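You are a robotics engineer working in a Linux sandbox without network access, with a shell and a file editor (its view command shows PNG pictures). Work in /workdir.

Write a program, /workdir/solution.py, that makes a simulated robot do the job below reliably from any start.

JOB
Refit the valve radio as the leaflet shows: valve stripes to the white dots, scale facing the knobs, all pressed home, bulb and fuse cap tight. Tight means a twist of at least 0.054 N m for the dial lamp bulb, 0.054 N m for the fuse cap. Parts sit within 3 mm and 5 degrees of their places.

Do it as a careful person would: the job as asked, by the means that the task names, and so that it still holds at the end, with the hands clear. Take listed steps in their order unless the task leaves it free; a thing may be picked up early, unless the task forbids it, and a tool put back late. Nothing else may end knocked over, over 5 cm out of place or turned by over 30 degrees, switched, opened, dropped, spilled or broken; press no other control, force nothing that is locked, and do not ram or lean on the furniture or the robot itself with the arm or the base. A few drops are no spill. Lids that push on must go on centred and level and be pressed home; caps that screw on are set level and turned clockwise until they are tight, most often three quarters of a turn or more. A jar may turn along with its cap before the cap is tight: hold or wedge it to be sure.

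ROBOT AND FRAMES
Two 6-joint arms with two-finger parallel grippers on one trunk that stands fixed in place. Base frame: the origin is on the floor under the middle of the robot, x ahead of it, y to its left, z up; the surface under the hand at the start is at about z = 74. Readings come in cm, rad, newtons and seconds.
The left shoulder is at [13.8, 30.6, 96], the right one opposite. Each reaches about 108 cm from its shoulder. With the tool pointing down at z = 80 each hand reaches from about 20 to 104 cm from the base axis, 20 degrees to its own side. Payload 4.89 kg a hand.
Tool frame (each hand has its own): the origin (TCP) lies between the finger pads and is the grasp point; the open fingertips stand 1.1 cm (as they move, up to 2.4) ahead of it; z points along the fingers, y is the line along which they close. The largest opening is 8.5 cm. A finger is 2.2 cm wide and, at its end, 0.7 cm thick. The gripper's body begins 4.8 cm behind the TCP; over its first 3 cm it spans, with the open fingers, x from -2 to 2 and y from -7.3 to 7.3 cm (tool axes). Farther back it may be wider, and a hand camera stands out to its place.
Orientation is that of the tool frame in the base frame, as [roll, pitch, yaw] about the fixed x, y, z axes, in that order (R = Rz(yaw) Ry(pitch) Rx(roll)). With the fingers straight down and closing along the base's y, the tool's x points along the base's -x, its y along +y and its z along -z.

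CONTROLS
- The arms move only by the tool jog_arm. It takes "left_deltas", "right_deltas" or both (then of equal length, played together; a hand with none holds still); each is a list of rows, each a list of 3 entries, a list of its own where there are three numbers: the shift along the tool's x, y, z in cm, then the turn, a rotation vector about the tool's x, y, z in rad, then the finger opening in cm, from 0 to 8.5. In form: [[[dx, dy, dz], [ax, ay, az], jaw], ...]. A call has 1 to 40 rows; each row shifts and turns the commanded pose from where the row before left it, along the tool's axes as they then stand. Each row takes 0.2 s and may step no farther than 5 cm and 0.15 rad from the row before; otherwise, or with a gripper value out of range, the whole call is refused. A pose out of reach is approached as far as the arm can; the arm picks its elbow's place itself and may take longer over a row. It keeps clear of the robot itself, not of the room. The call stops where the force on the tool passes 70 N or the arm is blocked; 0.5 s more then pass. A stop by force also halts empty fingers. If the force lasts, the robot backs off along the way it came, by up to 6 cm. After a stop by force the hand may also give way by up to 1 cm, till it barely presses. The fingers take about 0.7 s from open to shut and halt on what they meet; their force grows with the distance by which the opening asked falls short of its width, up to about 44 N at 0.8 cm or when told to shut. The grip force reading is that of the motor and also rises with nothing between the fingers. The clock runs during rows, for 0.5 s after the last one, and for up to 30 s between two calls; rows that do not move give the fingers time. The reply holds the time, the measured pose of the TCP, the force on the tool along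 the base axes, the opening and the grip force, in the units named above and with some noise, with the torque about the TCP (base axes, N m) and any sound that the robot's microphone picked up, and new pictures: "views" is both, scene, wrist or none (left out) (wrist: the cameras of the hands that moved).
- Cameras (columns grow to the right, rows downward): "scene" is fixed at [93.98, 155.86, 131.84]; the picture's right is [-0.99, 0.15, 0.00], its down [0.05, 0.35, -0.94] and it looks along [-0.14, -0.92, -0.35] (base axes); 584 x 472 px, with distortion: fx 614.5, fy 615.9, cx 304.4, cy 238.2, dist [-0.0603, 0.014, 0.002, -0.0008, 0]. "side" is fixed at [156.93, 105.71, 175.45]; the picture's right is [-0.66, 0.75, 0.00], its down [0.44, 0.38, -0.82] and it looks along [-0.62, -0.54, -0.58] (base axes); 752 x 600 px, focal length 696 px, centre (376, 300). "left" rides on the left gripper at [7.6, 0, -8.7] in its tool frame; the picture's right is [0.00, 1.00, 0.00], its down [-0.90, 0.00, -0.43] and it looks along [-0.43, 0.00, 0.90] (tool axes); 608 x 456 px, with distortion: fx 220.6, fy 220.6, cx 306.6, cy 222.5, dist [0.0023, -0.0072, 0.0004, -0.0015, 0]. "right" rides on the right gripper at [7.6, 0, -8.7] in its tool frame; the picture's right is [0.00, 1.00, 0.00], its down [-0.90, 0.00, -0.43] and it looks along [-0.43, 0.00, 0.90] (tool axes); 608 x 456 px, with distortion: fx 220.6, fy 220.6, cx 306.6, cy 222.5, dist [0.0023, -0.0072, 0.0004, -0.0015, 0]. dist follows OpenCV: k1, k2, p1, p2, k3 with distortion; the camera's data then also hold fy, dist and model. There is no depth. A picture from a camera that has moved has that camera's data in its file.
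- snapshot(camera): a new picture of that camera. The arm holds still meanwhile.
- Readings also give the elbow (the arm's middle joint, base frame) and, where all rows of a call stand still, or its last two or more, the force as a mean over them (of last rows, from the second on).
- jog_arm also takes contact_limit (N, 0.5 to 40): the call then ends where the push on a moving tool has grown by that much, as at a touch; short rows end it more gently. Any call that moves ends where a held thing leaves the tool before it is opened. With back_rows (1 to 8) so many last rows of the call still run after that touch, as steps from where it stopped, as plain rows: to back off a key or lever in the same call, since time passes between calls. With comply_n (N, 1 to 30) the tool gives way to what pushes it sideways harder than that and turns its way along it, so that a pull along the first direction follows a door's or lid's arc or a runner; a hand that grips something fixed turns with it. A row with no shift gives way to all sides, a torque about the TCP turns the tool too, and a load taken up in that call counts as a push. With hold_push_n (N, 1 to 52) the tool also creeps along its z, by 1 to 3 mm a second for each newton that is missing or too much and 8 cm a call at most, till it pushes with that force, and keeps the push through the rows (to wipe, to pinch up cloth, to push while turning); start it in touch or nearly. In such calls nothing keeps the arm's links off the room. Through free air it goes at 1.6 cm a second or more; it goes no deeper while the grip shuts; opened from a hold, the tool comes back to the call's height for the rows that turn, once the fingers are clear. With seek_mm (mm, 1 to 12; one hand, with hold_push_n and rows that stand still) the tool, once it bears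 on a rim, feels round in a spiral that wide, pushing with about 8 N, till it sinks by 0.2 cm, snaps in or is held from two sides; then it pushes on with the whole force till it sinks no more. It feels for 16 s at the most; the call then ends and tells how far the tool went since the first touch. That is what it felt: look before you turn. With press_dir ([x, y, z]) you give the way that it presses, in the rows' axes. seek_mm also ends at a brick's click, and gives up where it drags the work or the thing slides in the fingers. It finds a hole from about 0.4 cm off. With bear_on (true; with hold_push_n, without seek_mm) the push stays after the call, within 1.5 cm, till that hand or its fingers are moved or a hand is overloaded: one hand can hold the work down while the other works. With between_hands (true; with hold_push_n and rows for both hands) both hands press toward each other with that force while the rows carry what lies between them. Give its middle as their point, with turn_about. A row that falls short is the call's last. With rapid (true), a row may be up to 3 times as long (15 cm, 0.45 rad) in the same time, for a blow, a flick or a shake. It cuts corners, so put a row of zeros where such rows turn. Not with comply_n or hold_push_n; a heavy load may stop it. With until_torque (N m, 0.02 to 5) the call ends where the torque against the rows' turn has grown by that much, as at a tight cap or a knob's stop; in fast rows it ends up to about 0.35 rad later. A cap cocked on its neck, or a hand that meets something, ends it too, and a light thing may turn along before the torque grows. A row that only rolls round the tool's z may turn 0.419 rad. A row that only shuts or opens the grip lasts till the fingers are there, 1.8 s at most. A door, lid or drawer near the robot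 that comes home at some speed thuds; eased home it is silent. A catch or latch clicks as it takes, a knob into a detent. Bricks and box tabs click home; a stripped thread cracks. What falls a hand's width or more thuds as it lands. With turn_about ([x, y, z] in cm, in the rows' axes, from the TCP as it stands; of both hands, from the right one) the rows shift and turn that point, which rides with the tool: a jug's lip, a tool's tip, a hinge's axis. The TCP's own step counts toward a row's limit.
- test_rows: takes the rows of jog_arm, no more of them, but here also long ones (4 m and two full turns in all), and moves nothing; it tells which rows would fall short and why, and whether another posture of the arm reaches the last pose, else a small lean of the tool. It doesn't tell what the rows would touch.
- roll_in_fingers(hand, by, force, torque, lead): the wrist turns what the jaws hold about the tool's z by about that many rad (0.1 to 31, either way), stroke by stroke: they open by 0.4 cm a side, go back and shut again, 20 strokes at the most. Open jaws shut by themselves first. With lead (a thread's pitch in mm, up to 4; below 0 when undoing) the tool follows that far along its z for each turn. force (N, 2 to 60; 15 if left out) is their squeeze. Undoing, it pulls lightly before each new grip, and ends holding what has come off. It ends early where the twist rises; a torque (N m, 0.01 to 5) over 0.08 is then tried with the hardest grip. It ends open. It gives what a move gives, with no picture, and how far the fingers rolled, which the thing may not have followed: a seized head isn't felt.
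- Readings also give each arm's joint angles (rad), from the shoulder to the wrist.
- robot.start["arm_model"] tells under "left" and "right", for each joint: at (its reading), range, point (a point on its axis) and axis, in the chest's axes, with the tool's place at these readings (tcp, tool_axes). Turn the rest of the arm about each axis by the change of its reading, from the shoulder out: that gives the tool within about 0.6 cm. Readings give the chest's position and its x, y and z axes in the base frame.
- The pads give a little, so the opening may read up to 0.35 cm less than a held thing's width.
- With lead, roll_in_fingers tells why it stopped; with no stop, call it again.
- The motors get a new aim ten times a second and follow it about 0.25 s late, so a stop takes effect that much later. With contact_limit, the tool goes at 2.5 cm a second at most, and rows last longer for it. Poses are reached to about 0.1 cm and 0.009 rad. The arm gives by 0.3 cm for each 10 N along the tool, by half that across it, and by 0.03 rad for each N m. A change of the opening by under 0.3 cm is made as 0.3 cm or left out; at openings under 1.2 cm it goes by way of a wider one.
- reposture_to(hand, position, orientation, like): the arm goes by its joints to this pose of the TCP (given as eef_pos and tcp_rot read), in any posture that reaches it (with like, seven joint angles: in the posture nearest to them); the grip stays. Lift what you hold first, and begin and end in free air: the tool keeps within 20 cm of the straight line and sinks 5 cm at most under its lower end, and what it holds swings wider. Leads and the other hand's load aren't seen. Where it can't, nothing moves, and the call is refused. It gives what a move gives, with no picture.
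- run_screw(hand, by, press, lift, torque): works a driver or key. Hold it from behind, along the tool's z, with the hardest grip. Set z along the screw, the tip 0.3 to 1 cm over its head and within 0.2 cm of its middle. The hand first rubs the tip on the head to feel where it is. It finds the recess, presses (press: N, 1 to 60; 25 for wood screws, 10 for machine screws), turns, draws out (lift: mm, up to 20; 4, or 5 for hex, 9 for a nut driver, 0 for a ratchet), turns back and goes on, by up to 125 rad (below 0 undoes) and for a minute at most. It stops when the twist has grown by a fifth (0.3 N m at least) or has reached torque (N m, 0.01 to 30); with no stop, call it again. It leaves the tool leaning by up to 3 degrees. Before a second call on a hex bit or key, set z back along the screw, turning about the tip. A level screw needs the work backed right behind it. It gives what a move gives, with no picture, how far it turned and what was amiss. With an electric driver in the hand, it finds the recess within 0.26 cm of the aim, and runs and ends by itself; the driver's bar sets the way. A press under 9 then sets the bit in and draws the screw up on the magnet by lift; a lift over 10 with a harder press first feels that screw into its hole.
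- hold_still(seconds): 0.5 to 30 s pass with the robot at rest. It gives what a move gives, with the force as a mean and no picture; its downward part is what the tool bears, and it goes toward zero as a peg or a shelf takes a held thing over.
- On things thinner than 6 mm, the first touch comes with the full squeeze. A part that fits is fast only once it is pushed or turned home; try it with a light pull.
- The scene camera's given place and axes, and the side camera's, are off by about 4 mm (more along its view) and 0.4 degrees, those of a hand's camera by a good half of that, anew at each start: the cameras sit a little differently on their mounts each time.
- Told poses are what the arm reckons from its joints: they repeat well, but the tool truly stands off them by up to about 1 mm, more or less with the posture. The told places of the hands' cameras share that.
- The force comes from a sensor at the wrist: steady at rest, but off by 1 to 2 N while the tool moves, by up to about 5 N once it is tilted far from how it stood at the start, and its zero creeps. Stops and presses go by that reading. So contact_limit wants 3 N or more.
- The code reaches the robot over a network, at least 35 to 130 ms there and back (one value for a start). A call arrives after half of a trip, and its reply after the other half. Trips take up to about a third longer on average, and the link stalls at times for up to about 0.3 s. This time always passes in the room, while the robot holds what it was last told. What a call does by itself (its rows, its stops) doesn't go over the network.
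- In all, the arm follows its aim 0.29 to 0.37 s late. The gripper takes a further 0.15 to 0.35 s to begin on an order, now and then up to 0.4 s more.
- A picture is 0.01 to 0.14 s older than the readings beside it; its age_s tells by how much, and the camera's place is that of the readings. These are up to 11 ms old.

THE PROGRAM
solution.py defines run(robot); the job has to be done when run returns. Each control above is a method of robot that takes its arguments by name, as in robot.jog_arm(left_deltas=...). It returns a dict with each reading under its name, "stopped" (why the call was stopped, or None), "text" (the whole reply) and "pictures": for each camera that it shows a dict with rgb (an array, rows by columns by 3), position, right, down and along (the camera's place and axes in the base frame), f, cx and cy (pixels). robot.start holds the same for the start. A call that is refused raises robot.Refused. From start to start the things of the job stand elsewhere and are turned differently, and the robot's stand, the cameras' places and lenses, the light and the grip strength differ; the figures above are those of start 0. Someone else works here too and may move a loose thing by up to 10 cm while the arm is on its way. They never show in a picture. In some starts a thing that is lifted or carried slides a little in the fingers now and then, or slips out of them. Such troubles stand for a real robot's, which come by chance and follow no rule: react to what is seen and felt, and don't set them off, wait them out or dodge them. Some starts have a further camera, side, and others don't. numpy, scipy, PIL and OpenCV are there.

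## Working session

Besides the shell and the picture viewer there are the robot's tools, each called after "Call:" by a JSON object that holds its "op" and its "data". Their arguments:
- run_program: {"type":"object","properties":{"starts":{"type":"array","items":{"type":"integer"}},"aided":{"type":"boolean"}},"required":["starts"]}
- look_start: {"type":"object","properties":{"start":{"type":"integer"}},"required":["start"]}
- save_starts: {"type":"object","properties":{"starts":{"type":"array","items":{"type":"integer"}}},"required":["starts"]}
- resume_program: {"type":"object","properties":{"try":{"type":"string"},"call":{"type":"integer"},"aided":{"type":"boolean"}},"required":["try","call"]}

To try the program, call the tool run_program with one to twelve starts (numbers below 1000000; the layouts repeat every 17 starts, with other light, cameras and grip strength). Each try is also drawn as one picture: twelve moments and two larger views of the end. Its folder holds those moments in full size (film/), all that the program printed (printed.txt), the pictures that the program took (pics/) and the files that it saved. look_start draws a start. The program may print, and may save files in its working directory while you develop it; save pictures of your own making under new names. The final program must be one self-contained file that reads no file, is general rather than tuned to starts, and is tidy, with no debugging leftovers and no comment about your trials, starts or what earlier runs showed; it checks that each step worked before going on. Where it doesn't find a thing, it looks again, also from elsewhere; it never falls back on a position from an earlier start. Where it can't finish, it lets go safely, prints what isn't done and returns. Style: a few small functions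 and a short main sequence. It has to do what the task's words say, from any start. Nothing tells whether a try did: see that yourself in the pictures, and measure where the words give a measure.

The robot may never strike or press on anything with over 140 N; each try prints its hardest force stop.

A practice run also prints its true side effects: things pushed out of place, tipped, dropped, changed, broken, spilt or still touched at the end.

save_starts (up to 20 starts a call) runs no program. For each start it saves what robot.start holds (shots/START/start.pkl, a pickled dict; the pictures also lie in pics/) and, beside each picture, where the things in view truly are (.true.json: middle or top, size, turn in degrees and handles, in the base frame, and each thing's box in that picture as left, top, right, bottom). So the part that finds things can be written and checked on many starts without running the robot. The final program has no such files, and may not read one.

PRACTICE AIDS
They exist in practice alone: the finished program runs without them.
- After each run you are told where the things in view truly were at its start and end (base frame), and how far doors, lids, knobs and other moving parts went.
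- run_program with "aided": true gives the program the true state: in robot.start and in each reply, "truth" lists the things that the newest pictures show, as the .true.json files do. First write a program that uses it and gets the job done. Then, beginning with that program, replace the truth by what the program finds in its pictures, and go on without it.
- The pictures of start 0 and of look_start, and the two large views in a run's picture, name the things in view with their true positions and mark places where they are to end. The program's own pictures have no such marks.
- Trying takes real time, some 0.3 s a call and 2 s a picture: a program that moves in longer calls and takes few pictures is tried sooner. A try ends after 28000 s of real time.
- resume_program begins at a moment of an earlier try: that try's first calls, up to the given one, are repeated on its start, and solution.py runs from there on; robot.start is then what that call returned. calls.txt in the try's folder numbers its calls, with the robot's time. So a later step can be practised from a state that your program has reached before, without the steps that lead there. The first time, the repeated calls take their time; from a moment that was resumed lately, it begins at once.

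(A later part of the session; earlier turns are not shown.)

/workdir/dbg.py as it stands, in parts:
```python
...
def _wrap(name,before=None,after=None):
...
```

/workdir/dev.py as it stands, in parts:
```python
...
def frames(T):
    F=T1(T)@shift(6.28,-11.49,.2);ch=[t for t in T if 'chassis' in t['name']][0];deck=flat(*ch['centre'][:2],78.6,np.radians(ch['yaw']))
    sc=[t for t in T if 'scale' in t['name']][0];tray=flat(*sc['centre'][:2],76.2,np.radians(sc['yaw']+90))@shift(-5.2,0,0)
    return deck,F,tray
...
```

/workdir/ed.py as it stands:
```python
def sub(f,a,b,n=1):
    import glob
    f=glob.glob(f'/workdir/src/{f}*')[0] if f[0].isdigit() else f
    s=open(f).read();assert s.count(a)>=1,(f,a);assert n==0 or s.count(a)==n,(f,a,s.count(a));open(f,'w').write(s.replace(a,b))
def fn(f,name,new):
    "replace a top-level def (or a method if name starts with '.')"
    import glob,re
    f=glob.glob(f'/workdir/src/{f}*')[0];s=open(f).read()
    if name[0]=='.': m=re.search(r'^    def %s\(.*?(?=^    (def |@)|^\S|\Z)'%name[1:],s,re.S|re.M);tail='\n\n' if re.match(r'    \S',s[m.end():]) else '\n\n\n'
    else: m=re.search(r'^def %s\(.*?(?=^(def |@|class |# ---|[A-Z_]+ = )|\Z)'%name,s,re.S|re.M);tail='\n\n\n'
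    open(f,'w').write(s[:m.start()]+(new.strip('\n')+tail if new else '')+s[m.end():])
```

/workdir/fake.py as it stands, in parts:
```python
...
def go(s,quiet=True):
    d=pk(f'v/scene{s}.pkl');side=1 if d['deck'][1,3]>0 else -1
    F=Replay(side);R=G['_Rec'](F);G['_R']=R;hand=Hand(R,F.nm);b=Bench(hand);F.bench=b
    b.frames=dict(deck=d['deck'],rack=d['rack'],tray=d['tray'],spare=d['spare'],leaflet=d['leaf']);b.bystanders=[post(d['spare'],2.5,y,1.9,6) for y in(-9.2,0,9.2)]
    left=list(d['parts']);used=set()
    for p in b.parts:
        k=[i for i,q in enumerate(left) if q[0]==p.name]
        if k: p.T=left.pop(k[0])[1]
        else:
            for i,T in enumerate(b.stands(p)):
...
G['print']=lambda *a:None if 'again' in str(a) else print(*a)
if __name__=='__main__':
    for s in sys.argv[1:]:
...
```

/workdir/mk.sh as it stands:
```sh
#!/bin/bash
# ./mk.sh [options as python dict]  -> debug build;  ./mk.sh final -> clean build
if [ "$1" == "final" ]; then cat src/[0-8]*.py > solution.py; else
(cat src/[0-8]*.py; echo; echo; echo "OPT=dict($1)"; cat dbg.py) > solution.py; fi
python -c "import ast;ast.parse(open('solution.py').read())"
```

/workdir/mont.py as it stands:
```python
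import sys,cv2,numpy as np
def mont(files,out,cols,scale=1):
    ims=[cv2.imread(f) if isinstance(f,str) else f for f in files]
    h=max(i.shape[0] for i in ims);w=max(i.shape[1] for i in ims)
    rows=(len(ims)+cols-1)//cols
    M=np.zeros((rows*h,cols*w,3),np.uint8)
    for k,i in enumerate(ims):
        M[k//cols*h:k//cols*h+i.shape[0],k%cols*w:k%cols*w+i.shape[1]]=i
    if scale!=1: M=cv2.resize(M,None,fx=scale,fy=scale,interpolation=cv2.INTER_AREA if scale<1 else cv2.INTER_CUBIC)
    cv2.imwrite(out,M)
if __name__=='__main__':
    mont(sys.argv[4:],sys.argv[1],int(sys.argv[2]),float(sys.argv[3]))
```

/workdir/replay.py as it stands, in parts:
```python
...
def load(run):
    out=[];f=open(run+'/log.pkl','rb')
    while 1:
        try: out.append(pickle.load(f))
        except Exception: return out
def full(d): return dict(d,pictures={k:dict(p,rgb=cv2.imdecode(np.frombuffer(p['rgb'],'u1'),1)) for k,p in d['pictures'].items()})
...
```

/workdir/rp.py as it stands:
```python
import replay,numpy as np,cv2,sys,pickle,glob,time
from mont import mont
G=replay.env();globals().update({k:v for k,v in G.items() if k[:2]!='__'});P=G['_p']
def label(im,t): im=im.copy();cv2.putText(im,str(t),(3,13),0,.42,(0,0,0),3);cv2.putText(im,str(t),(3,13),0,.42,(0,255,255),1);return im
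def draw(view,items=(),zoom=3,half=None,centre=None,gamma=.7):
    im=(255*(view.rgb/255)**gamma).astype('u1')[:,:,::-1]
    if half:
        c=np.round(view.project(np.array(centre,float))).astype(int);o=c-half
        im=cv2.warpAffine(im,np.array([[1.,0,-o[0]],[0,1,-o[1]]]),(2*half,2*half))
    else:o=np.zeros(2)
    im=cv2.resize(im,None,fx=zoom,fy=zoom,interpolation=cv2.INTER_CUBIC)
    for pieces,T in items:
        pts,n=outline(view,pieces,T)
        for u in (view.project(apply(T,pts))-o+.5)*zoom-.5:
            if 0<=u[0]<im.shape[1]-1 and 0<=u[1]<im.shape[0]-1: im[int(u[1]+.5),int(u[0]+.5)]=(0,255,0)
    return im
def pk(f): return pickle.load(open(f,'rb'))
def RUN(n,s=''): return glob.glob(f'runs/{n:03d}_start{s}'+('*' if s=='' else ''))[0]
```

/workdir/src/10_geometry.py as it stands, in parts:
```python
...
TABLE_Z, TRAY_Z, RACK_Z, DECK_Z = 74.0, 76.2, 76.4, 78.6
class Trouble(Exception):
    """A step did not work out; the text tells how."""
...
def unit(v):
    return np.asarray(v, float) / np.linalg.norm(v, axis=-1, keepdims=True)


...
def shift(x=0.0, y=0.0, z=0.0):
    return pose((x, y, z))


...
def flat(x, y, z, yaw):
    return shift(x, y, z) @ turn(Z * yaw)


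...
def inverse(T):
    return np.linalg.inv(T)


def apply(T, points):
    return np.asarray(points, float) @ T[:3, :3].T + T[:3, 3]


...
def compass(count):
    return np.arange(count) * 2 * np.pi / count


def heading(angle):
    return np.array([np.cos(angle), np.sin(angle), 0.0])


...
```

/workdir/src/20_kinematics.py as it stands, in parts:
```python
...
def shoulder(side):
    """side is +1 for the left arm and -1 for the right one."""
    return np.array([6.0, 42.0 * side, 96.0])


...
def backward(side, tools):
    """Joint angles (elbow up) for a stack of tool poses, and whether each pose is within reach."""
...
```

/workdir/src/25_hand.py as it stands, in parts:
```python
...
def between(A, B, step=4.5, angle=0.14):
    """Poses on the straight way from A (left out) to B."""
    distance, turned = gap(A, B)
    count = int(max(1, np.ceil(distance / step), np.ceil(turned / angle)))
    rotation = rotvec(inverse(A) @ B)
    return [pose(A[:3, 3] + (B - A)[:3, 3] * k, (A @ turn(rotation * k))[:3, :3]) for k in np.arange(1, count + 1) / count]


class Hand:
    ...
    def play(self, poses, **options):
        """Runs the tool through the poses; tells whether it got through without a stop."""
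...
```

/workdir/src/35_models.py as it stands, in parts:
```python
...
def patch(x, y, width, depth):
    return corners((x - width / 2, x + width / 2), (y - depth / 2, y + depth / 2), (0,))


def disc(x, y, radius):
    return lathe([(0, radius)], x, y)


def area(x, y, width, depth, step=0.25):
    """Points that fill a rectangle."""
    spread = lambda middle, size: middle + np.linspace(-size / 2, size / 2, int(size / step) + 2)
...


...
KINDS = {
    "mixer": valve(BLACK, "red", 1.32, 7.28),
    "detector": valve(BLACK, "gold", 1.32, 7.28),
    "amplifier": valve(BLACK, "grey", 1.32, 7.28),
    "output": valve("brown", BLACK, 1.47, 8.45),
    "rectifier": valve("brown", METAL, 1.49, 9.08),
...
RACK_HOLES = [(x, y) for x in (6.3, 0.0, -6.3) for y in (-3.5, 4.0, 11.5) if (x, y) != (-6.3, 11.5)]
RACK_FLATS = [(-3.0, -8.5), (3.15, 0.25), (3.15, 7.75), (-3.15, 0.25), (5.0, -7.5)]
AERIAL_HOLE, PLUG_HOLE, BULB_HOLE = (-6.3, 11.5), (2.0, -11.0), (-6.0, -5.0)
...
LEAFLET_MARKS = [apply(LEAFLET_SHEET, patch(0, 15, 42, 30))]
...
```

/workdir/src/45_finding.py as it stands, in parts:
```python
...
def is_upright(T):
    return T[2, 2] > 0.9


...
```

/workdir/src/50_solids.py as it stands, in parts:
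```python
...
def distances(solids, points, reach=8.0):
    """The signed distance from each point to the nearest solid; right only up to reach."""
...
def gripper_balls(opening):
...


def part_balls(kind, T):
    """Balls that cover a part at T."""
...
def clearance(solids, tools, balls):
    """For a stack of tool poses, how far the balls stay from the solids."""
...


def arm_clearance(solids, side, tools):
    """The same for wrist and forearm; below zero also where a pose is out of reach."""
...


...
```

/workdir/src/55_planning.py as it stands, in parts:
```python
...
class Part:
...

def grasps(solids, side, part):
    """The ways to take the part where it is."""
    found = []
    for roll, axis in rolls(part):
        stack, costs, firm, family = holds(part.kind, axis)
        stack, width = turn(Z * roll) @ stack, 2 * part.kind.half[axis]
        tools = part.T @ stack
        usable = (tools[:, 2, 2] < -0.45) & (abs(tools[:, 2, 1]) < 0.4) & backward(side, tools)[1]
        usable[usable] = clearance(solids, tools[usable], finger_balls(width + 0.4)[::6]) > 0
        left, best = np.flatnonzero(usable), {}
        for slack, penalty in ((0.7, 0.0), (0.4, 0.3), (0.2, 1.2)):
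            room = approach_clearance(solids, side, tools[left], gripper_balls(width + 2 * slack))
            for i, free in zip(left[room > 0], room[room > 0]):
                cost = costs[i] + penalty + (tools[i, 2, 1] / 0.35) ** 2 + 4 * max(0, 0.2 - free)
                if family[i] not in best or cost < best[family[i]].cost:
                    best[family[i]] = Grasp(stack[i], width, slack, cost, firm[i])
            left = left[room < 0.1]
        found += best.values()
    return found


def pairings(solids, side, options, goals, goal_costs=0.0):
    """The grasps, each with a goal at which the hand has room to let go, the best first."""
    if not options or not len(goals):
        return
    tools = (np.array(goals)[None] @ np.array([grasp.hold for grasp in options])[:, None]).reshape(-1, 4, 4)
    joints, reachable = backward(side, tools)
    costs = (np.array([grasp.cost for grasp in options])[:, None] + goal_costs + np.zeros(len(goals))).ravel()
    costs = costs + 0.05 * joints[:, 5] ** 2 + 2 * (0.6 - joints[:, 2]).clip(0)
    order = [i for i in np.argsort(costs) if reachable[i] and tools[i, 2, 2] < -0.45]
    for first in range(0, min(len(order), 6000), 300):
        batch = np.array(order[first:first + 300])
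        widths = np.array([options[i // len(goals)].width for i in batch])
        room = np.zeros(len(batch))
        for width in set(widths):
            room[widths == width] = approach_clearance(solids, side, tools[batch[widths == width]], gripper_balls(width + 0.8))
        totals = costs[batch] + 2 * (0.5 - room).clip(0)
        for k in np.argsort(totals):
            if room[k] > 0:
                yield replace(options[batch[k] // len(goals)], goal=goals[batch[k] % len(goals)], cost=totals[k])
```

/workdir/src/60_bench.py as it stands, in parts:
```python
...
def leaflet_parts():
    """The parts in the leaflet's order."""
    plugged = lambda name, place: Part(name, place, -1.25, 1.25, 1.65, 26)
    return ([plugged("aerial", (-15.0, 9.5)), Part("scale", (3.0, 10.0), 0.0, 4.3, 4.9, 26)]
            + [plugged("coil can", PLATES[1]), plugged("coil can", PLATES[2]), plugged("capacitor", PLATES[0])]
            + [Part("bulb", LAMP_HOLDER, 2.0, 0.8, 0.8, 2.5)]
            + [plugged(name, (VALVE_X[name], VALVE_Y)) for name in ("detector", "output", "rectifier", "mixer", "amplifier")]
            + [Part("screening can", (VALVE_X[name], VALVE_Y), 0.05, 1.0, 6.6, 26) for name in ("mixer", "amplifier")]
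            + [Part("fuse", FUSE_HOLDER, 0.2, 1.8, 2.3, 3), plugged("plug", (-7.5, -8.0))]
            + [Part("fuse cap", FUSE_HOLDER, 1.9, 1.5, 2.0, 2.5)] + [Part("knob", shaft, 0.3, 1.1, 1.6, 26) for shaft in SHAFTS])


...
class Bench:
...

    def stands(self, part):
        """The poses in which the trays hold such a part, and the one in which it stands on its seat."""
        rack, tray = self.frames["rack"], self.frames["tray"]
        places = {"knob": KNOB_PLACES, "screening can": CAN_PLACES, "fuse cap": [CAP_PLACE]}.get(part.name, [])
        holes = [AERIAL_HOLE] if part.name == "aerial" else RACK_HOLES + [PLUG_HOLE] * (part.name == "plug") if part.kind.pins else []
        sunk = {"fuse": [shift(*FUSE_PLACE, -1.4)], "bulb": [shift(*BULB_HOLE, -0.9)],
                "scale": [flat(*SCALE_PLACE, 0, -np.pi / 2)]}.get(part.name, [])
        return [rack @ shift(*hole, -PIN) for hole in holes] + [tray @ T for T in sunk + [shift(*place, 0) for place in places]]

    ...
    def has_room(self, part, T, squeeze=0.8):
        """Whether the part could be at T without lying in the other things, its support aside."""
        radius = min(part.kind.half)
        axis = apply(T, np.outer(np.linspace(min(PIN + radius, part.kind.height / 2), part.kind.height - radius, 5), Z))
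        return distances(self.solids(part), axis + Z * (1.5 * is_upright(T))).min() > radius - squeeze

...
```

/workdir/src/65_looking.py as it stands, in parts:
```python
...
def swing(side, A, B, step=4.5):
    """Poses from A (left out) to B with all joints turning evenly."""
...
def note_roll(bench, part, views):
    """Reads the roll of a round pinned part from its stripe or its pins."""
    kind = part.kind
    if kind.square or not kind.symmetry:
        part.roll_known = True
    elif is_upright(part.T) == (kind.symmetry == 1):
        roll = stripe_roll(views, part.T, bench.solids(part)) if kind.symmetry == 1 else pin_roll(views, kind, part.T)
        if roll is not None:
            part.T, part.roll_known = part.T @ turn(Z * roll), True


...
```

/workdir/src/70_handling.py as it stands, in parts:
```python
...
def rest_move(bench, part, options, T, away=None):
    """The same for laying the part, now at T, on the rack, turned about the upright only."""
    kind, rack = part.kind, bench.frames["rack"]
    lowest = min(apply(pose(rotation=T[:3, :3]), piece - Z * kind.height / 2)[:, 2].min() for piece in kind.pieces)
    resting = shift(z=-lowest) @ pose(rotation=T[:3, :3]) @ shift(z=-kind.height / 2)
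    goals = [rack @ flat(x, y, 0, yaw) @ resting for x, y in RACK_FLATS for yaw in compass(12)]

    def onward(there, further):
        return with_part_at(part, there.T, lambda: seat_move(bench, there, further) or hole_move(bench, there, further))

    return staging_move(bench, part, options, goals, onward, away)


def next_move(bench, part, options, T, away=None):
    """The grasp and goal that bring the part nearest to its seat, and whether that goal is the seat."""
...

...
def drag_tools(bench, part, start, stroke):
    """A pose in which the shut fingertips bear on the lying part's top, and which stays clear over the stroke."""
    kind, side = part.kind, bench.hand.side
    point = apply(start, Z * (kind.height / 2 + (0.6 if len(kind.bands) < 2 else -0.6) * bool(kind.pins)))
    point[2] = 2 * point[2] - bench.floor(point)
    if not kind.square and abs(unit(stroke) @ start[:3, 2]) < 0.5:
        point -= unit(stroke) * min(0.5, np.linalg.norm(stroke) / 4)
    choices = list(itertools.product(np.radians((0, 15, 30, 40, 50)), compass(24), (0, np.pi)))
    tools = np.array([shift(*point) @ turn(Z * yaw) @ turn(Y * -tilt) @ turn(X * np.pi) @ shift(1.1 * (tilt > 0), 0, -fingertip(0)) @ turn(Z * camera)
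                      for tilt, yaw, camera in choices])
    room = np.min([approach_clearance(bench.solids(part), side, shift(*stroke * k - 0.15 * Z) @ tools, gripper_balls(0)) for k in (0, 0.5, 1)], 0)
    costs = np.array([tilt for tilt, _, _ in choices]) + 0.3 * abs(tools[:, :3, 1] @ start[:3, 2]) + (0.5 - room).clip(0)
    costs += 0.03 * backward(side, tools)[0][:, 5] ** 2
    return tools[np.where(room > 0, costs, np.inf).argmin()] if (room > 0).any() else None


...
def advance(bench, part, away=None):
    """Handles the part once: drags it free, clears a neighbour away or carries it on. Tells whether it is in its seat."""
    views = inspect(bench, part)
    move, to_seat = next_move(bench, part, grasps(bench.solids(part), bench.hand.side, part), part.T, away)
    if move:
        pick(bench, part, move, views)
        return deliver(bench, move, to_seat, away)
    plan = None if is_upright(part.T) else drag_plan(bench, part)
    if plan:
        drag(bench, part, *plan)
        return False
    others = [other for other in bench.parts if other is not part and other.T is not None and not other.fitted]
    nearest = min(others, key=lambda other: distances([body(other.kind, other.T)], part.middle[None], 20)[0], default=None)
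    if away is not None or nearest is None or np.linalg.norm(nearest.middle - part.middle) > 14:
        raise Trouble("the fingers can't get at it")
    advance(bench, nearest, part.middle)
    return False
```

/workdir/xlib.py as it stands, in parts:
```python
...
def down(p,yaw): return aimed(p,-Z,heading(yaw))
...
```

```bash
cd /workdir && cat > sch.py <<'EOF'
from rp import *
COL={'mixer':(0,0,255),'detector':(0,200,255),'amplifier':(150,150,150),'output':(30,30,30),'rectifier':(60,90,140),'capacitor':(255,100,0),'coil can':(255,255,255),'plug':(0,160,0),'bulb':(0,255,255),'aerial':(255,0,255)}
def sch(d,sc=4.2,extra=()):
    F=inverse(d['rack']);im=np.full((int(62*sc),int(112*sc),3),190,'u1')
    px=lambda p:np.round((apply(F,p)[...,:2]*[1,-1]+[33,37])*sc).astype('i4')
    poly=lambda p,c:cv2.fillConvexPoly(im,cv2.convexHull(px(p)),c)
    for k,(w,h),c in(('deck',(35,22.5),(120,140,120)),('rack',(18,30),(90,150,200)),('tray',(18,30),(90,150,200)),('spare',(15,28),(90,150,200))): poly(apply(d[k],patch(0,0,w,h)),c)
    poly(apply(d['leaf'],LEAFLET_MARKS[0]),(235,235,235));poly(apply(d['deck'],patch(3,10,20,.6)),(0,0,0))
    for h in RACK_HOLES: poly(apply(d['rack'],disc(*h,1)),(40,60,90))
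    side=1 if d['deck'][1,3]>0 else -1
    for r in(92,102): cv2.polylines(im,[px(shoulder(side)+r*np.array([heading(a) for a in compass(200)]))],1,(0,0,160))
    for k,T in list(d['parts'])+list(extra):
        for pc in KINDS[k].pieces: poly(apply(T,pc),COL.get(k,(200,0,200)))
    return im
if __name__=='__main__':
    mont([label(sch(pk(f'v/scene{s}.pkl')),s) for s in range(17)],'v/a.png',3)
EOF
python sch.py
```

```text
(no output)
```

View /workdir/v/a.png

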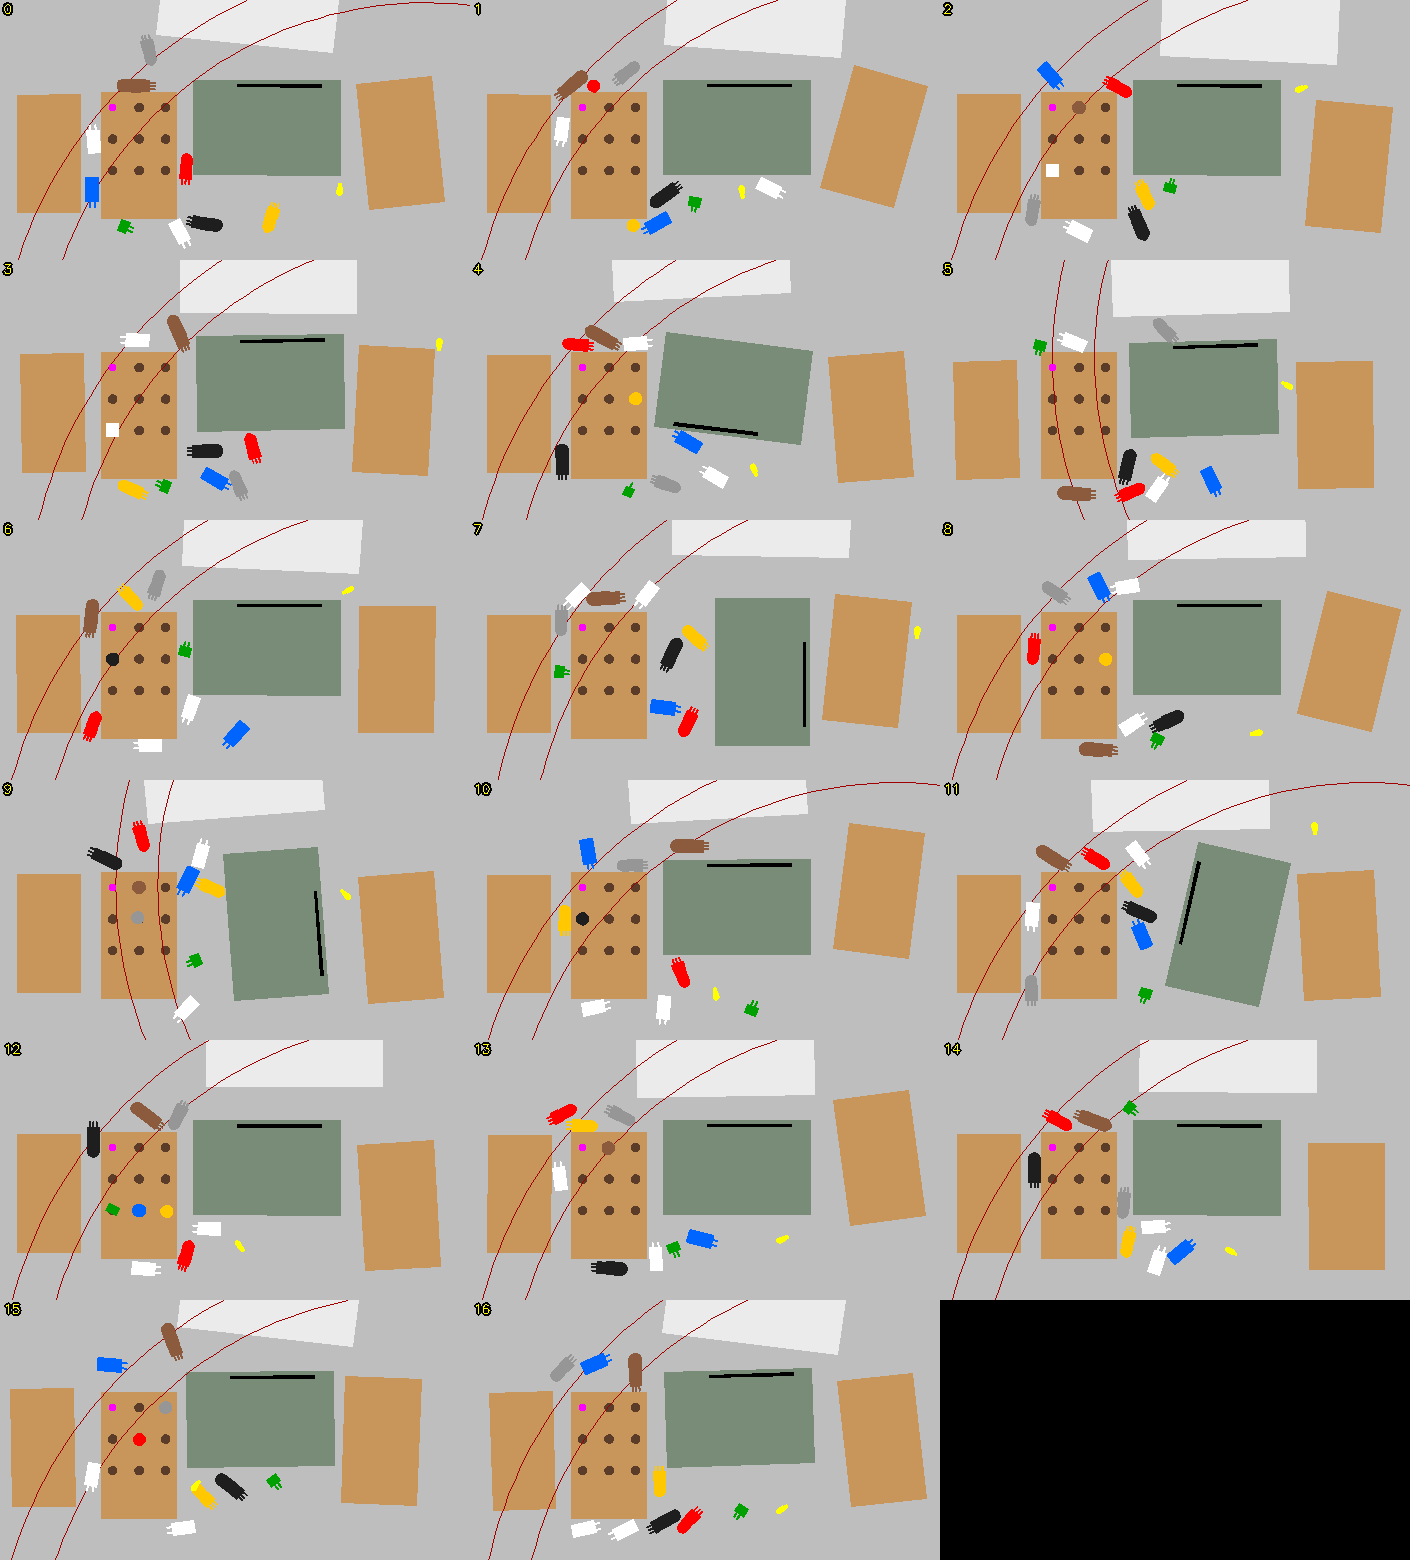

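```bash
cd /workdir && python - <<'EOF'
from ed import *
sub('60','''    def stands(self, part):''','''    def free_spots(self, part):
        """A few points, on the table and on the rack, with room to lay a part down."""
        grid = apply(self.frames["deck"], area(0, 0, 80, 80, 1.5))
        grid = grid[[cv2.pointPolygonTest(self.rim, tuple(point), True) > 2 for point in grid[:, :2].tolist()]] * (1, 1, 0) + TABLE_Z * Z
        room = distances(self.solids(part), grid + 8 * Z, 20).clip(0, 8) / 4 + self.elbow_room(part, grid)
        room -= 0.3 * (np.linalg.norm((grid - shoulder(self.hand.side))[:, :2], axis=1) - 80).clip(0)
        spots = []
        for point in grid[np.argsort(-room)][:np.sum(room > 5)]:
            if len(spots) < 4 and all(np.linalg.norm(point - spot) > 7 for spot in spots):
                spots.append(point)
        return spots + [apply(self.frames["rack"], RACK_FLAT)]

    def elbow_room(self, part, points):
        return distances([(shift(z=50) @ T, half, rounding) for T, half, rounding in self.solids(part)], points + 51.5 * Z, 8)

    def stands(self, part):''')
sub('35','RACK_FLATS = [(-3.0, -8.5), (3.15, 0.25), (3.15, 7.75), (-3.15, 0.25), (5.0, -7.5)]','RACK_FLAT = (-3.0, -8.5, 0.0)')
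sub('70','''laying the part, now at T, on the rack, turned''','''laying the part, now at T, down elsewhere, turned''')
sub('70','''    kind, rack = part.kind, bench.frames["rack"]
''','''    kind = part.kind
''')
sub('70','[rack @ flat(x, y, 0, yaw) @ resting for x, y in RACK_FLATS for yaw in compass(12)]','[flat(*spot, yaw) @ resting for spot in bench.free_spots(part) for yaw in compass(12)]')
EOF
cat >> dbg_wraps.py <<'EOF'
_wrap('travel')
EOF
cat > t6.py <<'EOF'
from fake import *
tr=G['travel']
def travel2(bench,goal):
    try: tr(bench,goal)
    except Trouble:
        hand, solids = bench.hand, bench.solids()
        balls = gripper_balls(hand.opening)
        balls = np.r_[balls, part_balls(bench.load.kind, inverse(bench.grasp.hold))]
        print(P(hand.tool),P(goal),backward(1,np.array([hand.tool,goal])))
        for height, inward in itertools.product((0, 94, 103, 110), (0, 0.8)):
            A, B = (shift(*max(0, height - T[2, 3]) * (Z + inward * unit((shoulder(hand.side) - T[:3, 3]) * (1, 1, 0)))) @ T for T in (hand.tool, goal))
            legs = lambda step: [between(hand.tool, A, step), swing(hand.side, A, B, step), between(B, goal, step)]
            path = np.array([hand.tool] + sum(legs(3), []))
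            print(height,inward,backward(1,np.array([A,B]))[1],clearance(solids, path, balls).round(1), arm_clearance(solids, hand.side, path).round(1))
        raise SystemExit
G['travel']=travel2
go(12)
EOF
python t6.py
```

```text
(102.66 51.17 88.63 ax15 el-75) (90.67 32.59 87.73 ax-45 el-75) (array([[-0.23,  1.32,  0.18,  1.76,  1.58,  0.03],
       [-0.11,  0.88,  1.05,  2.1 ,  1.37, -0.87]]), array([ True,  True]))
0 0 [ True  True] [ 2.8  2.8  2.8  2.8  2.8  2.8  2.8  2.8  2.8  2.8  2.8  2.3  0.5 -0.  -0. ] [1. 1. 1. 1. 1. 1. 1. 1. 1. 1. 1. 1. 1. 1. 1.]
0 0.8 [ True  True] [ 2.8  2.8  2.8  2.8  2.8  2.8  2.8  2.8  2.8  2.8  2.8  2.3  0.5 -0.  -0. ] [1. 1. 1. 1. 1. 1. 1. 1. 1. 1. 1. 1. 1. 1. 1.]
94 0 [False  True] [ 2.8  2.8  2.8  2.8  2.8  2.8  2.8  2.8  2.8  2.8  2.8  2.8  2.8  2.8  2.8  1.  -0.  -0. ] [ 1. -1. -1. -1.  1.  1.  1.  1.  1.  1.  1.  1.  1.  1.  1.  1.  1.  1.]
94 0.8 [ True  True] [ 2.8  2.8  2.8  2.8  2.8  2.8  2.8  2.8  2.8  2.8  2.8  2.8  2.8  2.8  2.8  2.8  0.7 -1.3 -0. ] [1. 1. 1. 1. 1. 1. 1. 1. 1. 1. 1. 1. 1. 1. 1. 1. 1. 1. 1.]
103 0 [False  True] [ 2.8  2.8  2.8  2.8  2.8  2.8  2.8  2.8  2.8  2.8  2.8  2.8  2.8  2.8  2.8  2.8  2.8  2.8  2.8  2.8  2.8  1.8 -0.  -0. ] [ 1. -1. -1. -1. -1. -1. -1.  1.  1.  1.  1.  1.  1.  1.  1.  1.  1.  1.  1.  1.  1.  1.  1.  1.]
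103 0.8 [ True  True] [ 2.8  2.8  2.8  2.8  2.8  2.8  2.8  2.8  2.8  2.8  2.8  2.8  2.8  2.8  2.8  2.8  2.8  2.8  2.8  2.8  2.8  2.8  2.8  2.8  0.9 -1.3 -0. ] [1. 1. 1. 1. 1. 1. 1. 1. 1. 1. 1. 1. 1. 1. 1. 1. 1. 1. 1. 1. 1. 1. 1. 1. 1. 1. 1.]
110 0 [False  True] [ 2.8  2.8  2.8  2.8  2.8  2.8  2.8  2.8  2.8  2.8  2.8  2.8  2.8  2.8  2.8  2.8  2.8  2.8  2.8  2.8  2.8  2.8  2.8  2.8  2.8  2.8  2.2  0.  -0. ] [ 1. -1. -1. -1. -1. -1. -1. -1. -1. -1.  1.  1.  1.  1.  1.  1.  1.  1.  1.  1.  1.  1.  1.  1.  1.  1.  1.  1.  1.]
110 0.8 [ True  True] [ 2.8  2.8  2.8  2.8  2.8  2.8  2.8  2.8  2.8  2.8  2.8  2.8  2.8  2.8  2.8  2.8  2.8  2.8  2.8  2.8  2.8  2.8  2.8  2.8  2.8  2.8  2.8  2.8  2.8  2.8  1.  -1.3 -0. ] [1. 1. 1. 1. 1. 1. 1. 1. 1. 1. 1. 1. 1. 1. 1. 1. 1. 1. 1. 1. 1. 1. 1. 1. 1. 1. 1. 1. 1. 1. 1. 1. 1.]
```

```bash
cd /workdir && python - <<'EOF'
from ed import *
fn('65','travel','''
def raised(side, T, height):
    """T lifted to at least this height, and drawn toward the shoulder as far as the arm's reach demands."""
    inward = unit((shoulder(side) - T[:3, 3]) * (1, 1, 0))
    poses = np.array([shift(*max(0, height - T[2, 3]) * (Z + slope * inward)) @ T for slope in (0, 0.15, 0.3, 0.5, 0.8, 1.2, 2.0)])
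    return poses[backward(side, poses)[1].argmax()]


def travel(bench, goal):
    """Moves the hand to the goal by the lowest way that keeps it and its load clear."""
    hand, solids = bench.hand, bench.solids()
    balls = gripper_balls(hand.opening if bench.load else max(hand.jaw, hand.opening))
    if bench.load:
        balls = np.r_[balls, part_balls(bench.load.kind, inverse(bench.grasp.hold))]
    for height in (0, 86, 90, 94, 98, 103, 110, 118):
        A, B = raised(hand.side, hand.tool, height), raised(hand.side, goal, height)
        legs = lambda step: [between(hand.tool, A, step), swing(hand.side, A, B, step), between(B, goal, step)]
        path = np.array([hand.tool] + sum(legs(1.5), []))
        room = np.minimum(clearance(solids, path, balls), 2 * arm_clearance(solids, hand.side, path) + 1)
        run = 0.2 * np.r_[0, np.cumsum(np.linalg.norm(np.diff(path[:, :2, 3], axis=0), axis=1))]
        if (room >= np.minimum(1.2, np.minimum(room[0] + run, room[-1] + run[-1] - run) - 0.15)).all():
            if not hand.play([T for leg in legs(4.5) for T in leg + leg[-1:] * (len(leg) > 1)]):
                raise Trouble(f"the arm was stopped on its way ({hand.stopped})")
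            return
    raise Trouble("there is no clear way for the arm")
''')
sub('60','''[plugged("aerial", (-15.0, 9.5)), Part''','''[Part("aerial", (-15.0, 9.5), -1.25, 1.25, 5.6, 26), Part''')
sub('70','''    move, to_seat = next_move(bench, part, grasps(bench.solids(part), bench.hand.side, part), part.T, away)
''','''    options = grasps(bench.solids(part), bench.hand.side, part)
    move, to_seat = next_move(bench, part, options, part.T, away)
''')
sub('70','plan = None if is_upright(part.T) else','plan = None if is_upright(part.T) or len(options) > 30 else')
EOF
export OMP_NUM_THREADS=1; (timeout 560 python fake.py 12 0 1 2 3 4 5 6 7 > v/o1.txt 2>&1 &) ; timeout 560 python fake.py 8 9 10 11 13 14 15 16 > v/o2.txt 2>&1; sleep 20; cat v/o1.txt v/o2.txt
```

```text
12 aer:15 coi:60 coi:drag2,drag2,drag2,drag2,drag2,drag2,FAIL cap:40,0 bul:60 out:drag5,50,0 rec:drag1,drag1,drag1,drag1,drag1,drag1,FAIL mix:60,0 amp:50,0 t611 cpu22
0 aer:30 coi:!the coil can could not be fitt,FAIL coi:50,0 cap:drag7,!the capacitor could not be fit,FAIL bul:60 det:30,0 out:40,0 rec:drag2,drag1,drag1,drag1,drag1,drag1,FAIL mix:drag5,drag1,drag2,60,0 amp:60,0 plu:drag2,drag7,drag2,drag2,drag2,drag2,FAIL t720 cpu49
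1 aer:15 coi:drag1,drag3,drag2,drag2,drag2,drag2,FAIL coi:60,0 cap:30 bul:!the bulb could not be fitted,FAIL out:50,0 rec:mix30,drag3,drag1,drag2,drag2,drag2,FAIL amp:60,0 plu:50 t673 cpu21
2 aer:15 coi:40 cap:drag2,drag1,drag2,drag2,drag2,drag2,FAIL bul:!the bulb could not be fitted,FAIL det:60,0 out:30,0 rec:15 mix:drag5,drag2,60,0 amp:50,0 plu:30 t670 cpu17
3 aer:30 coi:15 coi:60,0 cap:50 bul:50 det:drag2,!the detector could not be fitt,FAIL out:60,0 rec:drag2,drag2,drag2,drag2,drag2,drag2,FAIL mix:60,0 amp:50,0 plu:drag1,drag3,50 t628 cpu15
4 aer:15 coi:drag2,drag2,drag2,drag2,drag2,drag2,FAIL coi:40 cap:60 bul:drag2,drag2,drag2,drag2,drag2,drag2,FAIL out:drag2,drag3,drag2,60,0 rec:drag2,drag2,drag2,drag2,drag2,drag2,FAIL mix:drag2,drag2,drag2,drag2,drag2,drag2,FAIL amp:50,0 plu:30 t875 cpu24
5 aer:30 coi:60 coi:cap50,!the coil can could not be fitt,FAIL bul:!the bulb could not be fitted,FAIL det:60,0 out:drag1,!the output could not be fitted,FAIL rec:drag1,drag1,drag1,drag1,drag1,drag1,FAIL mix:60,0 amp:drag2,drag1,drag1,drag2,drag2,drag2,FAIL plu:!the plug could not be fitted,FAIL t683 cpu75
6 aer:15 coi:50 coi:drag2,drag2,60,0 cap:50 bul:60 det:60,0 out:15 rec:drag2,drag2,drag2,drag2,drag2,drag2,FAIL mix:drag3,drag1,!the mixer could not be fitted,FAIL amp:!the amplifier could not be fit,FAIL plu:!the plug could not be fitted,FAIL t593 cpu39
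UNREACHABLE ROW [74.93 65.28 83.11]
8 aer:15 coi:40 coi:60,0 cap:!the capacitor could not be fit,FAIL bul:60 out:60,0 rec:40,0 mix:drag1,drag13,60,0 amp:drag2,drag2,drag2,drag2,drag2,drag2,FAIL plu:50 t624 cpu23
9 aer:30 coi:60 coi:50 cap:drag2,!the capacitor could not be fit,FAIL bul:drag2,drag2,drag2,drag2,drag2,drag2,FAIL det:60,0 out:60,0 rec:15 mix:50,0 amp:15 plu:60,15 t610 cpu14
10 aer:30 coi:40 coi:drag2,drag2,drag2,drag2,drag2,drag2,FAIL cap:drag2,drag2,drag2,drag2,drag2,drag2,FAIL bul:60 det:out15,!the detector could not be fitt,FAIL rec:drag2,drag2,drag2,drag2,drag2,drag2,FAIL mix:30,0 amp:drag2,drag2,drag2,drag2,drag2,drag2,FAIL plu:30 t728 cpu65
11 aer:30 coi:drag1,drag7,drag2,drag2,drag2,drag2,FAIL coi:drag2,drag2,drag2,drag2,drag2,drag2,FAIL cap:40 bul:!the bulb could not be fitted,FAIL det:!the detector could not be fitt,FAIL out:!the output could not be fitted,FAIL rec:drag1,drag1,drag1,drag1,drag1,drag1,FAIL mix:drag2,60,0 amp:drag2,drag2,!the amplifier could not be fit,FAIL plu:!the plug could not be fitted,FAIL t837 cpu51
13 aer:15 coi:drag7,drag2,drag2,drag2,drag2,drag2,FAIL coi:30 cap:40,0 bul:60 det:drag2,drag2,drag2,60,0 out:drag13,50,0 rec:15 mix:drag2,drag5,drag2,drag2,drag2,drag2,FAIL amp:60,0 plu:50 t718 cpu21
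14 aer:15 coi:30 coi:drag1,50 cap:30 bul:60 det:60,0 out:drag2,drag10,drag2,drag2,drag2,drag2,FAIL rec:60,0 mix:drag2,60,0 amp:drag5,drag2,30,0 plu:drag2,drag2,drag2,drag2,drag2,drag2,FAIL t691 cpu21
15 aer:30 coi:drag2,drag2,drag2,drag2,drag2,drag2,FAIL coi:30 cap:drag2,drag2,drag2,drag2,drag2,drag2,FAIL bul:det60,60 out:60,0 rec:drag2,drag2,drag2,drag2,drag2,drag2,FAIL plu:!the plug could not be fitted,FAIL t586 cpu21
16 aer:15 coi:50 coi:!the coil can could not be fitt,FAIL cap:drag2,drag2,drag2,drag2,drag2,drag2,FAIL bul:60 det:40,0 out:60,0 rec:!the rectifier could not be fit,FAIL mix:30,0 amp:!the amplifier could not be fit,FAIL plu:50 t591 cpu38
```

```bash
cd /workdir && python - <<'EOF'
from ed import *
sub('60','axis + Z * (1.5 * is_upright(T))).min()','axis + Z * (1.5 * is_upright(T) + max(0, 0.2 - squeeze))).min()')
EOF
cat > fk.sh <<'EOF'
export OMP_NUM_THREADS=1; timeout 560 python fake.py 0 1 2 3 4 5 6 7 > v/o1.txt 2>&1 & 
timeout 560 python fake.py 8 9 10 11 12 13 14 15 16 > v/o2.txt 2>&1; wait; cat v/o1.txt v/o2.txt | sed 's/!the [a-z ]* could not[a-z ]*,//g'
EOF
bash fk.sh
```

```text
0 aer:30 coi:FAIL coi:50,0 cap:drag7,90,50,0 bul:60 det:30,0 out:40,0 rec:drag2,drag1,110,40,0 mix:drag5,drag1,90,40,0 amp:60,0 plu:drag2,75,60 t630 cpu48
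UNREACHABLE ROW [106.24  42.27  80.49]
UNREACHABLE ROW [106.24  42.27  83.49]
1 aer:15 coi:drag1,drag3,110,40 coi:60,0 cap:30 bul:90,60 out:50,0 rec:mix30,drag3,drag1,drag2,90,40,15 amp:60,0 plu:50 t580 cpu16
2 aer:15 coi:40 cap:drag2,110,50 bul:90,60 det:60,0 out:30,0 rec:15 mix:drag5,75,30,0 amp:50,0 plu:30 t530 cpu12
3 aer:30 coi:15 coi:60,0 cap:50 bul:50 det:130,50,0 out:60,0 rec:110,50,0 mix:60,0 amp:50,0 plu:drag1,drag3,50 t533 cpu14
4 aer:15 coi:90,60 coi:40 cap:60 bul:90,60 out:drag2,drag3,130,50,0 rec:drag2,110,50,0 mix:drag2,130,60,0 amp:50,0 plu:30 t573 cpu17
5 aer:30 coi:60 coi:75,60 cap:50 bul:FAIL det:60,0 out:90,50,0 rec:130,40,0 mix:60,0 amp:drag2,75,50,0 plu:FAIL t575 cpu70
6 aer:15 coi:50 coi:90,50 cap:50 bul:60 det:60,0 out:15 rec:drag2,130,40,0 mix:drag3,130,50,0 amp:145,50,0 plu:FAIL t552 cpu32
7 aer:30 coi:145,60 coi:FAIL cap:60 bul:90,60 det:60,0 out:30,0 rec:130,60,15 mix:30,0 amp:drag5,drag2,60,0 plu:130,40 t593 cpu24
7 aer:30 coi:FAIL coi:FAIL cap:60 bul:FAIL det:60,0 out:30,0 rec:drag2,drag2,drag2,drag2,drag2,drag2,FAIL mix:30,0 amp:drag5,drag2,60,0 plu:drag1,drag1,drag2,drag2,drag2,drag2,FAIL t702 cpu49
UNREACHABLE ROW [74.93 65.28 83.11]
8 aer:15 coi:40 coi:60,0 cap:130,50 bul:60 out:60,0 rec:40,0 mix:drag1,drag13,60,0 amp:130,30,!there is no clear way for the ,30,!there is no clear way for the ,30,FAIL plu:50 t521 cpu26
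9 aer:30 coi:60 coi:50 cap:drag2,75,60,15 bul:90,60 det:60,0 out:60,0 rec:15 mix:50,0 amp:15 plu:60,15 t495 cpu9
10 aer:30 coi:40 coi:90,50 cap:130,40 bul:60 det:out15,FAIL rec:110,40,0 mix:30,0 amp:drag2,110,50,0 plu:30 t569 cpu50
UNREACHABLE ROW [85.26 40.24 83.08]
11 aer:30 coi:drag1,drag7,110,60,0 coi:110,50 cap:40 bul:90,60 det:75,50,0 out:75,60,0 rec:130,60,0 mix:75,60,0 amp:drag2,drag2,145,60,0 plu:75,60 t679 cpu21
12 aer:15 coi:60 coi:90,40 cap:40,0 bul:60 out:drag5,50,0 rec:110,40,0 mix:60,0 amp:50,0 t504 cpu15
UNREACHABLE ROW [107.2   42.3   80.37]
UNREACHABLE ROW [107.2   42.3   83.37]
13 aer:15 coi:drag7,90,40 coi:30 cap:40,0 bul:60 det:drag2,drag2,drag2,60,0 out:drag13,50,0 rec:15 mix:drag2,drag5,75,50,0 amp:60,0 plu:50 t591 cpu19
14 aer:15 coi:30 coi:drag1,50 cap:30 bul:60 det:60,0 out:drag2,drag10,130,40,0 rec:60,0 mix:drag2,60,0 amp:drag5,drag2,30,0 plu:drag2,90,50 t542 cpu18
15 aer:30 coi:110,40 coi:30 cap:drag2,110,40,!there is no clear way for the ,40,!there is no clear way for the ,FAIL bul:det60,60 out:60,0 rec:110,50,0 plu:90,40 t478 cpu16
16 aer:15 coi:50 coi:90,50 cap:110,50 bul:60 det:40,0 out:60,0 rec:110,50,0 mix:30,0 amp:FAIL plu:50 t518 cpu34
```

```bash
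cd /workdir && cat > t6.py <<'EOF'
from fake import *
tr=G['travel']
def travel2(bench,goal):
    try: tr(bench,goal)
    except Trouble:
        hand, solids = bench.hand, bench.solids()
        balls = gripper_balls(hand.opening)
        if bench.load: balls = np.r_[balls, part_balls(bench.load.kind, inverse(bench.grasp.hold))]
        print(P(hand.tool),P(goal),backward(hand.side,np.array([hand.tool,goal])))
        for height in (0, 94, 103):
            A, B = raised(hand.side, hand.tool, height), raised(hand.side, goal, height)
            legs = lambda step: [between(hand.tool, A, step), swing(hand.side, A, B, step), between(B, goal, step)]
            path = np.array([hand.tool] + sum(legs(4), []))
            print(height,backward(1,np.array([A,B]))[1],clearance(solids, path, balls).round(1), arm_clearance(solids, hand.side, path).round(1))
        raise KeyError
G['travel']=travel2
for s in sys.argv[1:]:
    try: go(int(s))
    except KeyError: pass
EOF
python t6.py 8 15
```

```text
UNREACHABLE ROW [74.93 65.28 83.11]
8 aer:15 coi:40 coi:60,0 cap:130,50 bul:60 out:60,0 rec:40,0 mix:drag1,drag13,60,0 amp:130,30,!there is no clear way for the ,30,!there is no clear way for the ,30,FAIL plu:50 t521 cpu26
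15 aer:30 coi:110,40 coi:30 cap:drag2,110,40,!there is no clear way for the ,40,!there is no clear way for the ,FAIL bul:det60,60 out:60,0 rec:110,50,0 plu:90,40 t478 cpu17
```

```bash
cd /workdir && sed -i "s/^G\['travel'\]=travel2/import fake;G['travel']=fake.travel=travel2/" t6.py && python t6.py 8 15
```

```text
UNREACHABLE ROW [74.93 65.28 83.11]
(62.17 36.95 84.72 ax132 el-90) (52.63 37.67 82.40 ax-20 el-30) (array([[-0.15,  0.38,  1.93,  2.31,  1.57, -0.15],
       [-0.62,  0.88,  2.69,  4.34,  0.77,  2.5 ]]), array([ True,  True]))
0 [ True  True] [ 2.8  2.8  2.8  2.3  1.5  0.6  0.1 -0.5 -1.  -1.2 -1.5 -1.1 -1.6 -2.  -2.4 -2.6 -2.7 -2.7 -2.5 -2.3 -1.9 -1.5 -1.4 -1.2 -0.7  0.2  1.3  2.6  2.8  2.8  2.8] [1. 1. 1. 1. 1. 1. 1. 1. 1. 1. 1. 1. 1. 1. 1. 1. 1. 1. 1. 1. 1. 1. 1. 1. 1. 1. 1. 1. 1. 1. 1.]
94 [ True False] [2.8 2.8 2.8 2.8 2.8 2.8 2.8 2.8 2.8 2.8 2.8 2.8 2.8 2.8 2.8 2.8 2.8 2.8 2.8 2.8 2.8 2.8 2.8 2.8 2.8 2.8 2.8 2.8 2.8 2.8 2.8 2.8 2.8 2.8 2.8] [ 1.  1.  1.  1.  1.  1.  1.  1.  1.  1.  1.  1.  1.  1.  1.  1.  1.  1.  1.  1.  1.  1.  1.  1.  1.  1.  1.  1.  1.  1. -1. -1. -1. -1.  1.]
103 [ True  True] [2.8 2.8 2.8 2.8 2.8 2.8 2.8 2.8 2.8 2.8 2.8 2.8 2.8 2.8 2.8 2.8 2.8 2.8 2.8 2.8 2.8 2.8 2.8 2.8 2.8 2.8 2.8 2.8 2.8 2.8 2.8 2.8 2.8 2.8 2.8 2.8 2.8 2.8 2.8 2.8] [ 1.  1.  1.  1.  1.  1.  1.  1.  1.  1.  1.  1.  1.  1.  1.  1.  1.  1.  1.  1.  1.  1.  1.  1.  1.  1.  1.  1.  1.  1.  1.  1.  1.  1.  1. -1. -1. -1. -1.  1.]
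(61.59 31.25 84.83 ax-15 el-90) (51.91 31.96 82.60 ax-19 el-40) (array([[-0.05,  0.39,  1.92,  2.31,  1.57, -0.05],
       [-0.34,  0.65,  2.69,  4.09,  1.07,  2.67]]), array([ True,  True]))
0 [ True  True] [ 2.8  2.8  2.8  2.8  2.1  1.7  1.5  1.   0.7  0.4  0.2  0.3  0.6  0.6  0.1 -0.5 -1.  -1.5 -1.4 -1.3 -1.5 -1.4 -0.7  0.1  1.1  2.   2.8  2.8  2.8  2.8] [1. 1. 1. 1. 1. 1. 1. 1. 1. 1. 1. 1. 1. 1. 1. 1. 1. 1. 1. 1. 1. 1. 1. 1. 1. 1. 1. 1. 1. 1.]
94 [ True  True] [2.8 2.8 2.8 2.8 2.8 2.8 2.8 2.8 2.8 2.8 2.8 2.8 2.8 2.8 2.8 2.8 2.8 2.8 2.8 2.8 2.8 2.8 2.8 2.8 2.8 2.8 2.8 2.8 2.8 2.8 2.8 2.8 2.8 2.8] [ 1.  1.  1.  1.  1.  1.  1.  1.  1.  1.  1.  1.  1.  1.  1.  1.  1.  1.  1.  1.  1.  1.  1.  1.  1.  1.  1.  1.  1.  1.  1.  1. -1.  1.]
103 [ True  True] [2.8 2.8 2.8 2.8 2.8 2.8 2.8 2.8 2.8 2.8 2.8 2.8 2.8 2.8 2.8 2.8 2.8 2.8 2.8 2.8 2.8 2.8 2.8 2.8 2.8 2.8 2.8 2.8 2.8 2.8 2.8 2.8 2.8 2.8 2.8 2.8 2.8 2.8 2.8] [ 1.  1.  1.  1.  1.  1.  1.  1.  1.  1.  1.  1.  1.  1.  1.  1.  1.  1.  1.  1.  1.  1.  1.  1.  1.  1.  1.  1.  1.  1.  1.  1.  1.  1.  1.  1. -1. -1.  1.]
```

```bash
cd /workdir && python - <<'EOF'
from ed import *
sub('55','''    costs = costs + 0.05 * joints[:, 5] ** 2 + 2 * (0.6 - joints[:, 2]).clip(0)
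''','''    costs = costs + strain(joints)
''')
sub('55','''def grasps(solids, side, part):''','''def strain(joints):
    """A cost for postures near the ends of the elbow's and the wrist's ranges."""
    bend, roll = joints[:, 2], abs(joints[:, 5])
    return 2 * (0.6 - bend).clip(0) + 6 * (bend - 2.3).clip(0) + 0.05 * roll ** 2 + 5 * (roll - 2.7).clip(0)


def grasps(solids, side, part):''')
sub('55','''        usable = (tools[:, 2, 2] < -0.45) & (abs(tools[:, 2, 1]) < 0.4) & backward(side, tools)[1]
''','''        joints, usable = backward(side, tools)
        costs = costs + strain(joints) / 2 + (tools[:, 2, 1] / 0.35) ** 2
        usable &= (tools[:, 2, 2] < -0.45) & (abs(tools[:, 2, 1]) < 0.4) & (joints[:, 2] < 2.55)
''')
sub('55','cost = costs[i] + penalty + (tools[i, 2, 1] / 0.35) ** 2 + 4','cost = costs[i] + penalty + 4')
sub('70','''    costs += 0.03 * backward(side, tools)[0][:, 5] ** 2
''','''    costs += strain(backward(side, tools)[0]) / 3
''')
EOF
./mk.sh "upto=19"
```

```text
(no output)
```

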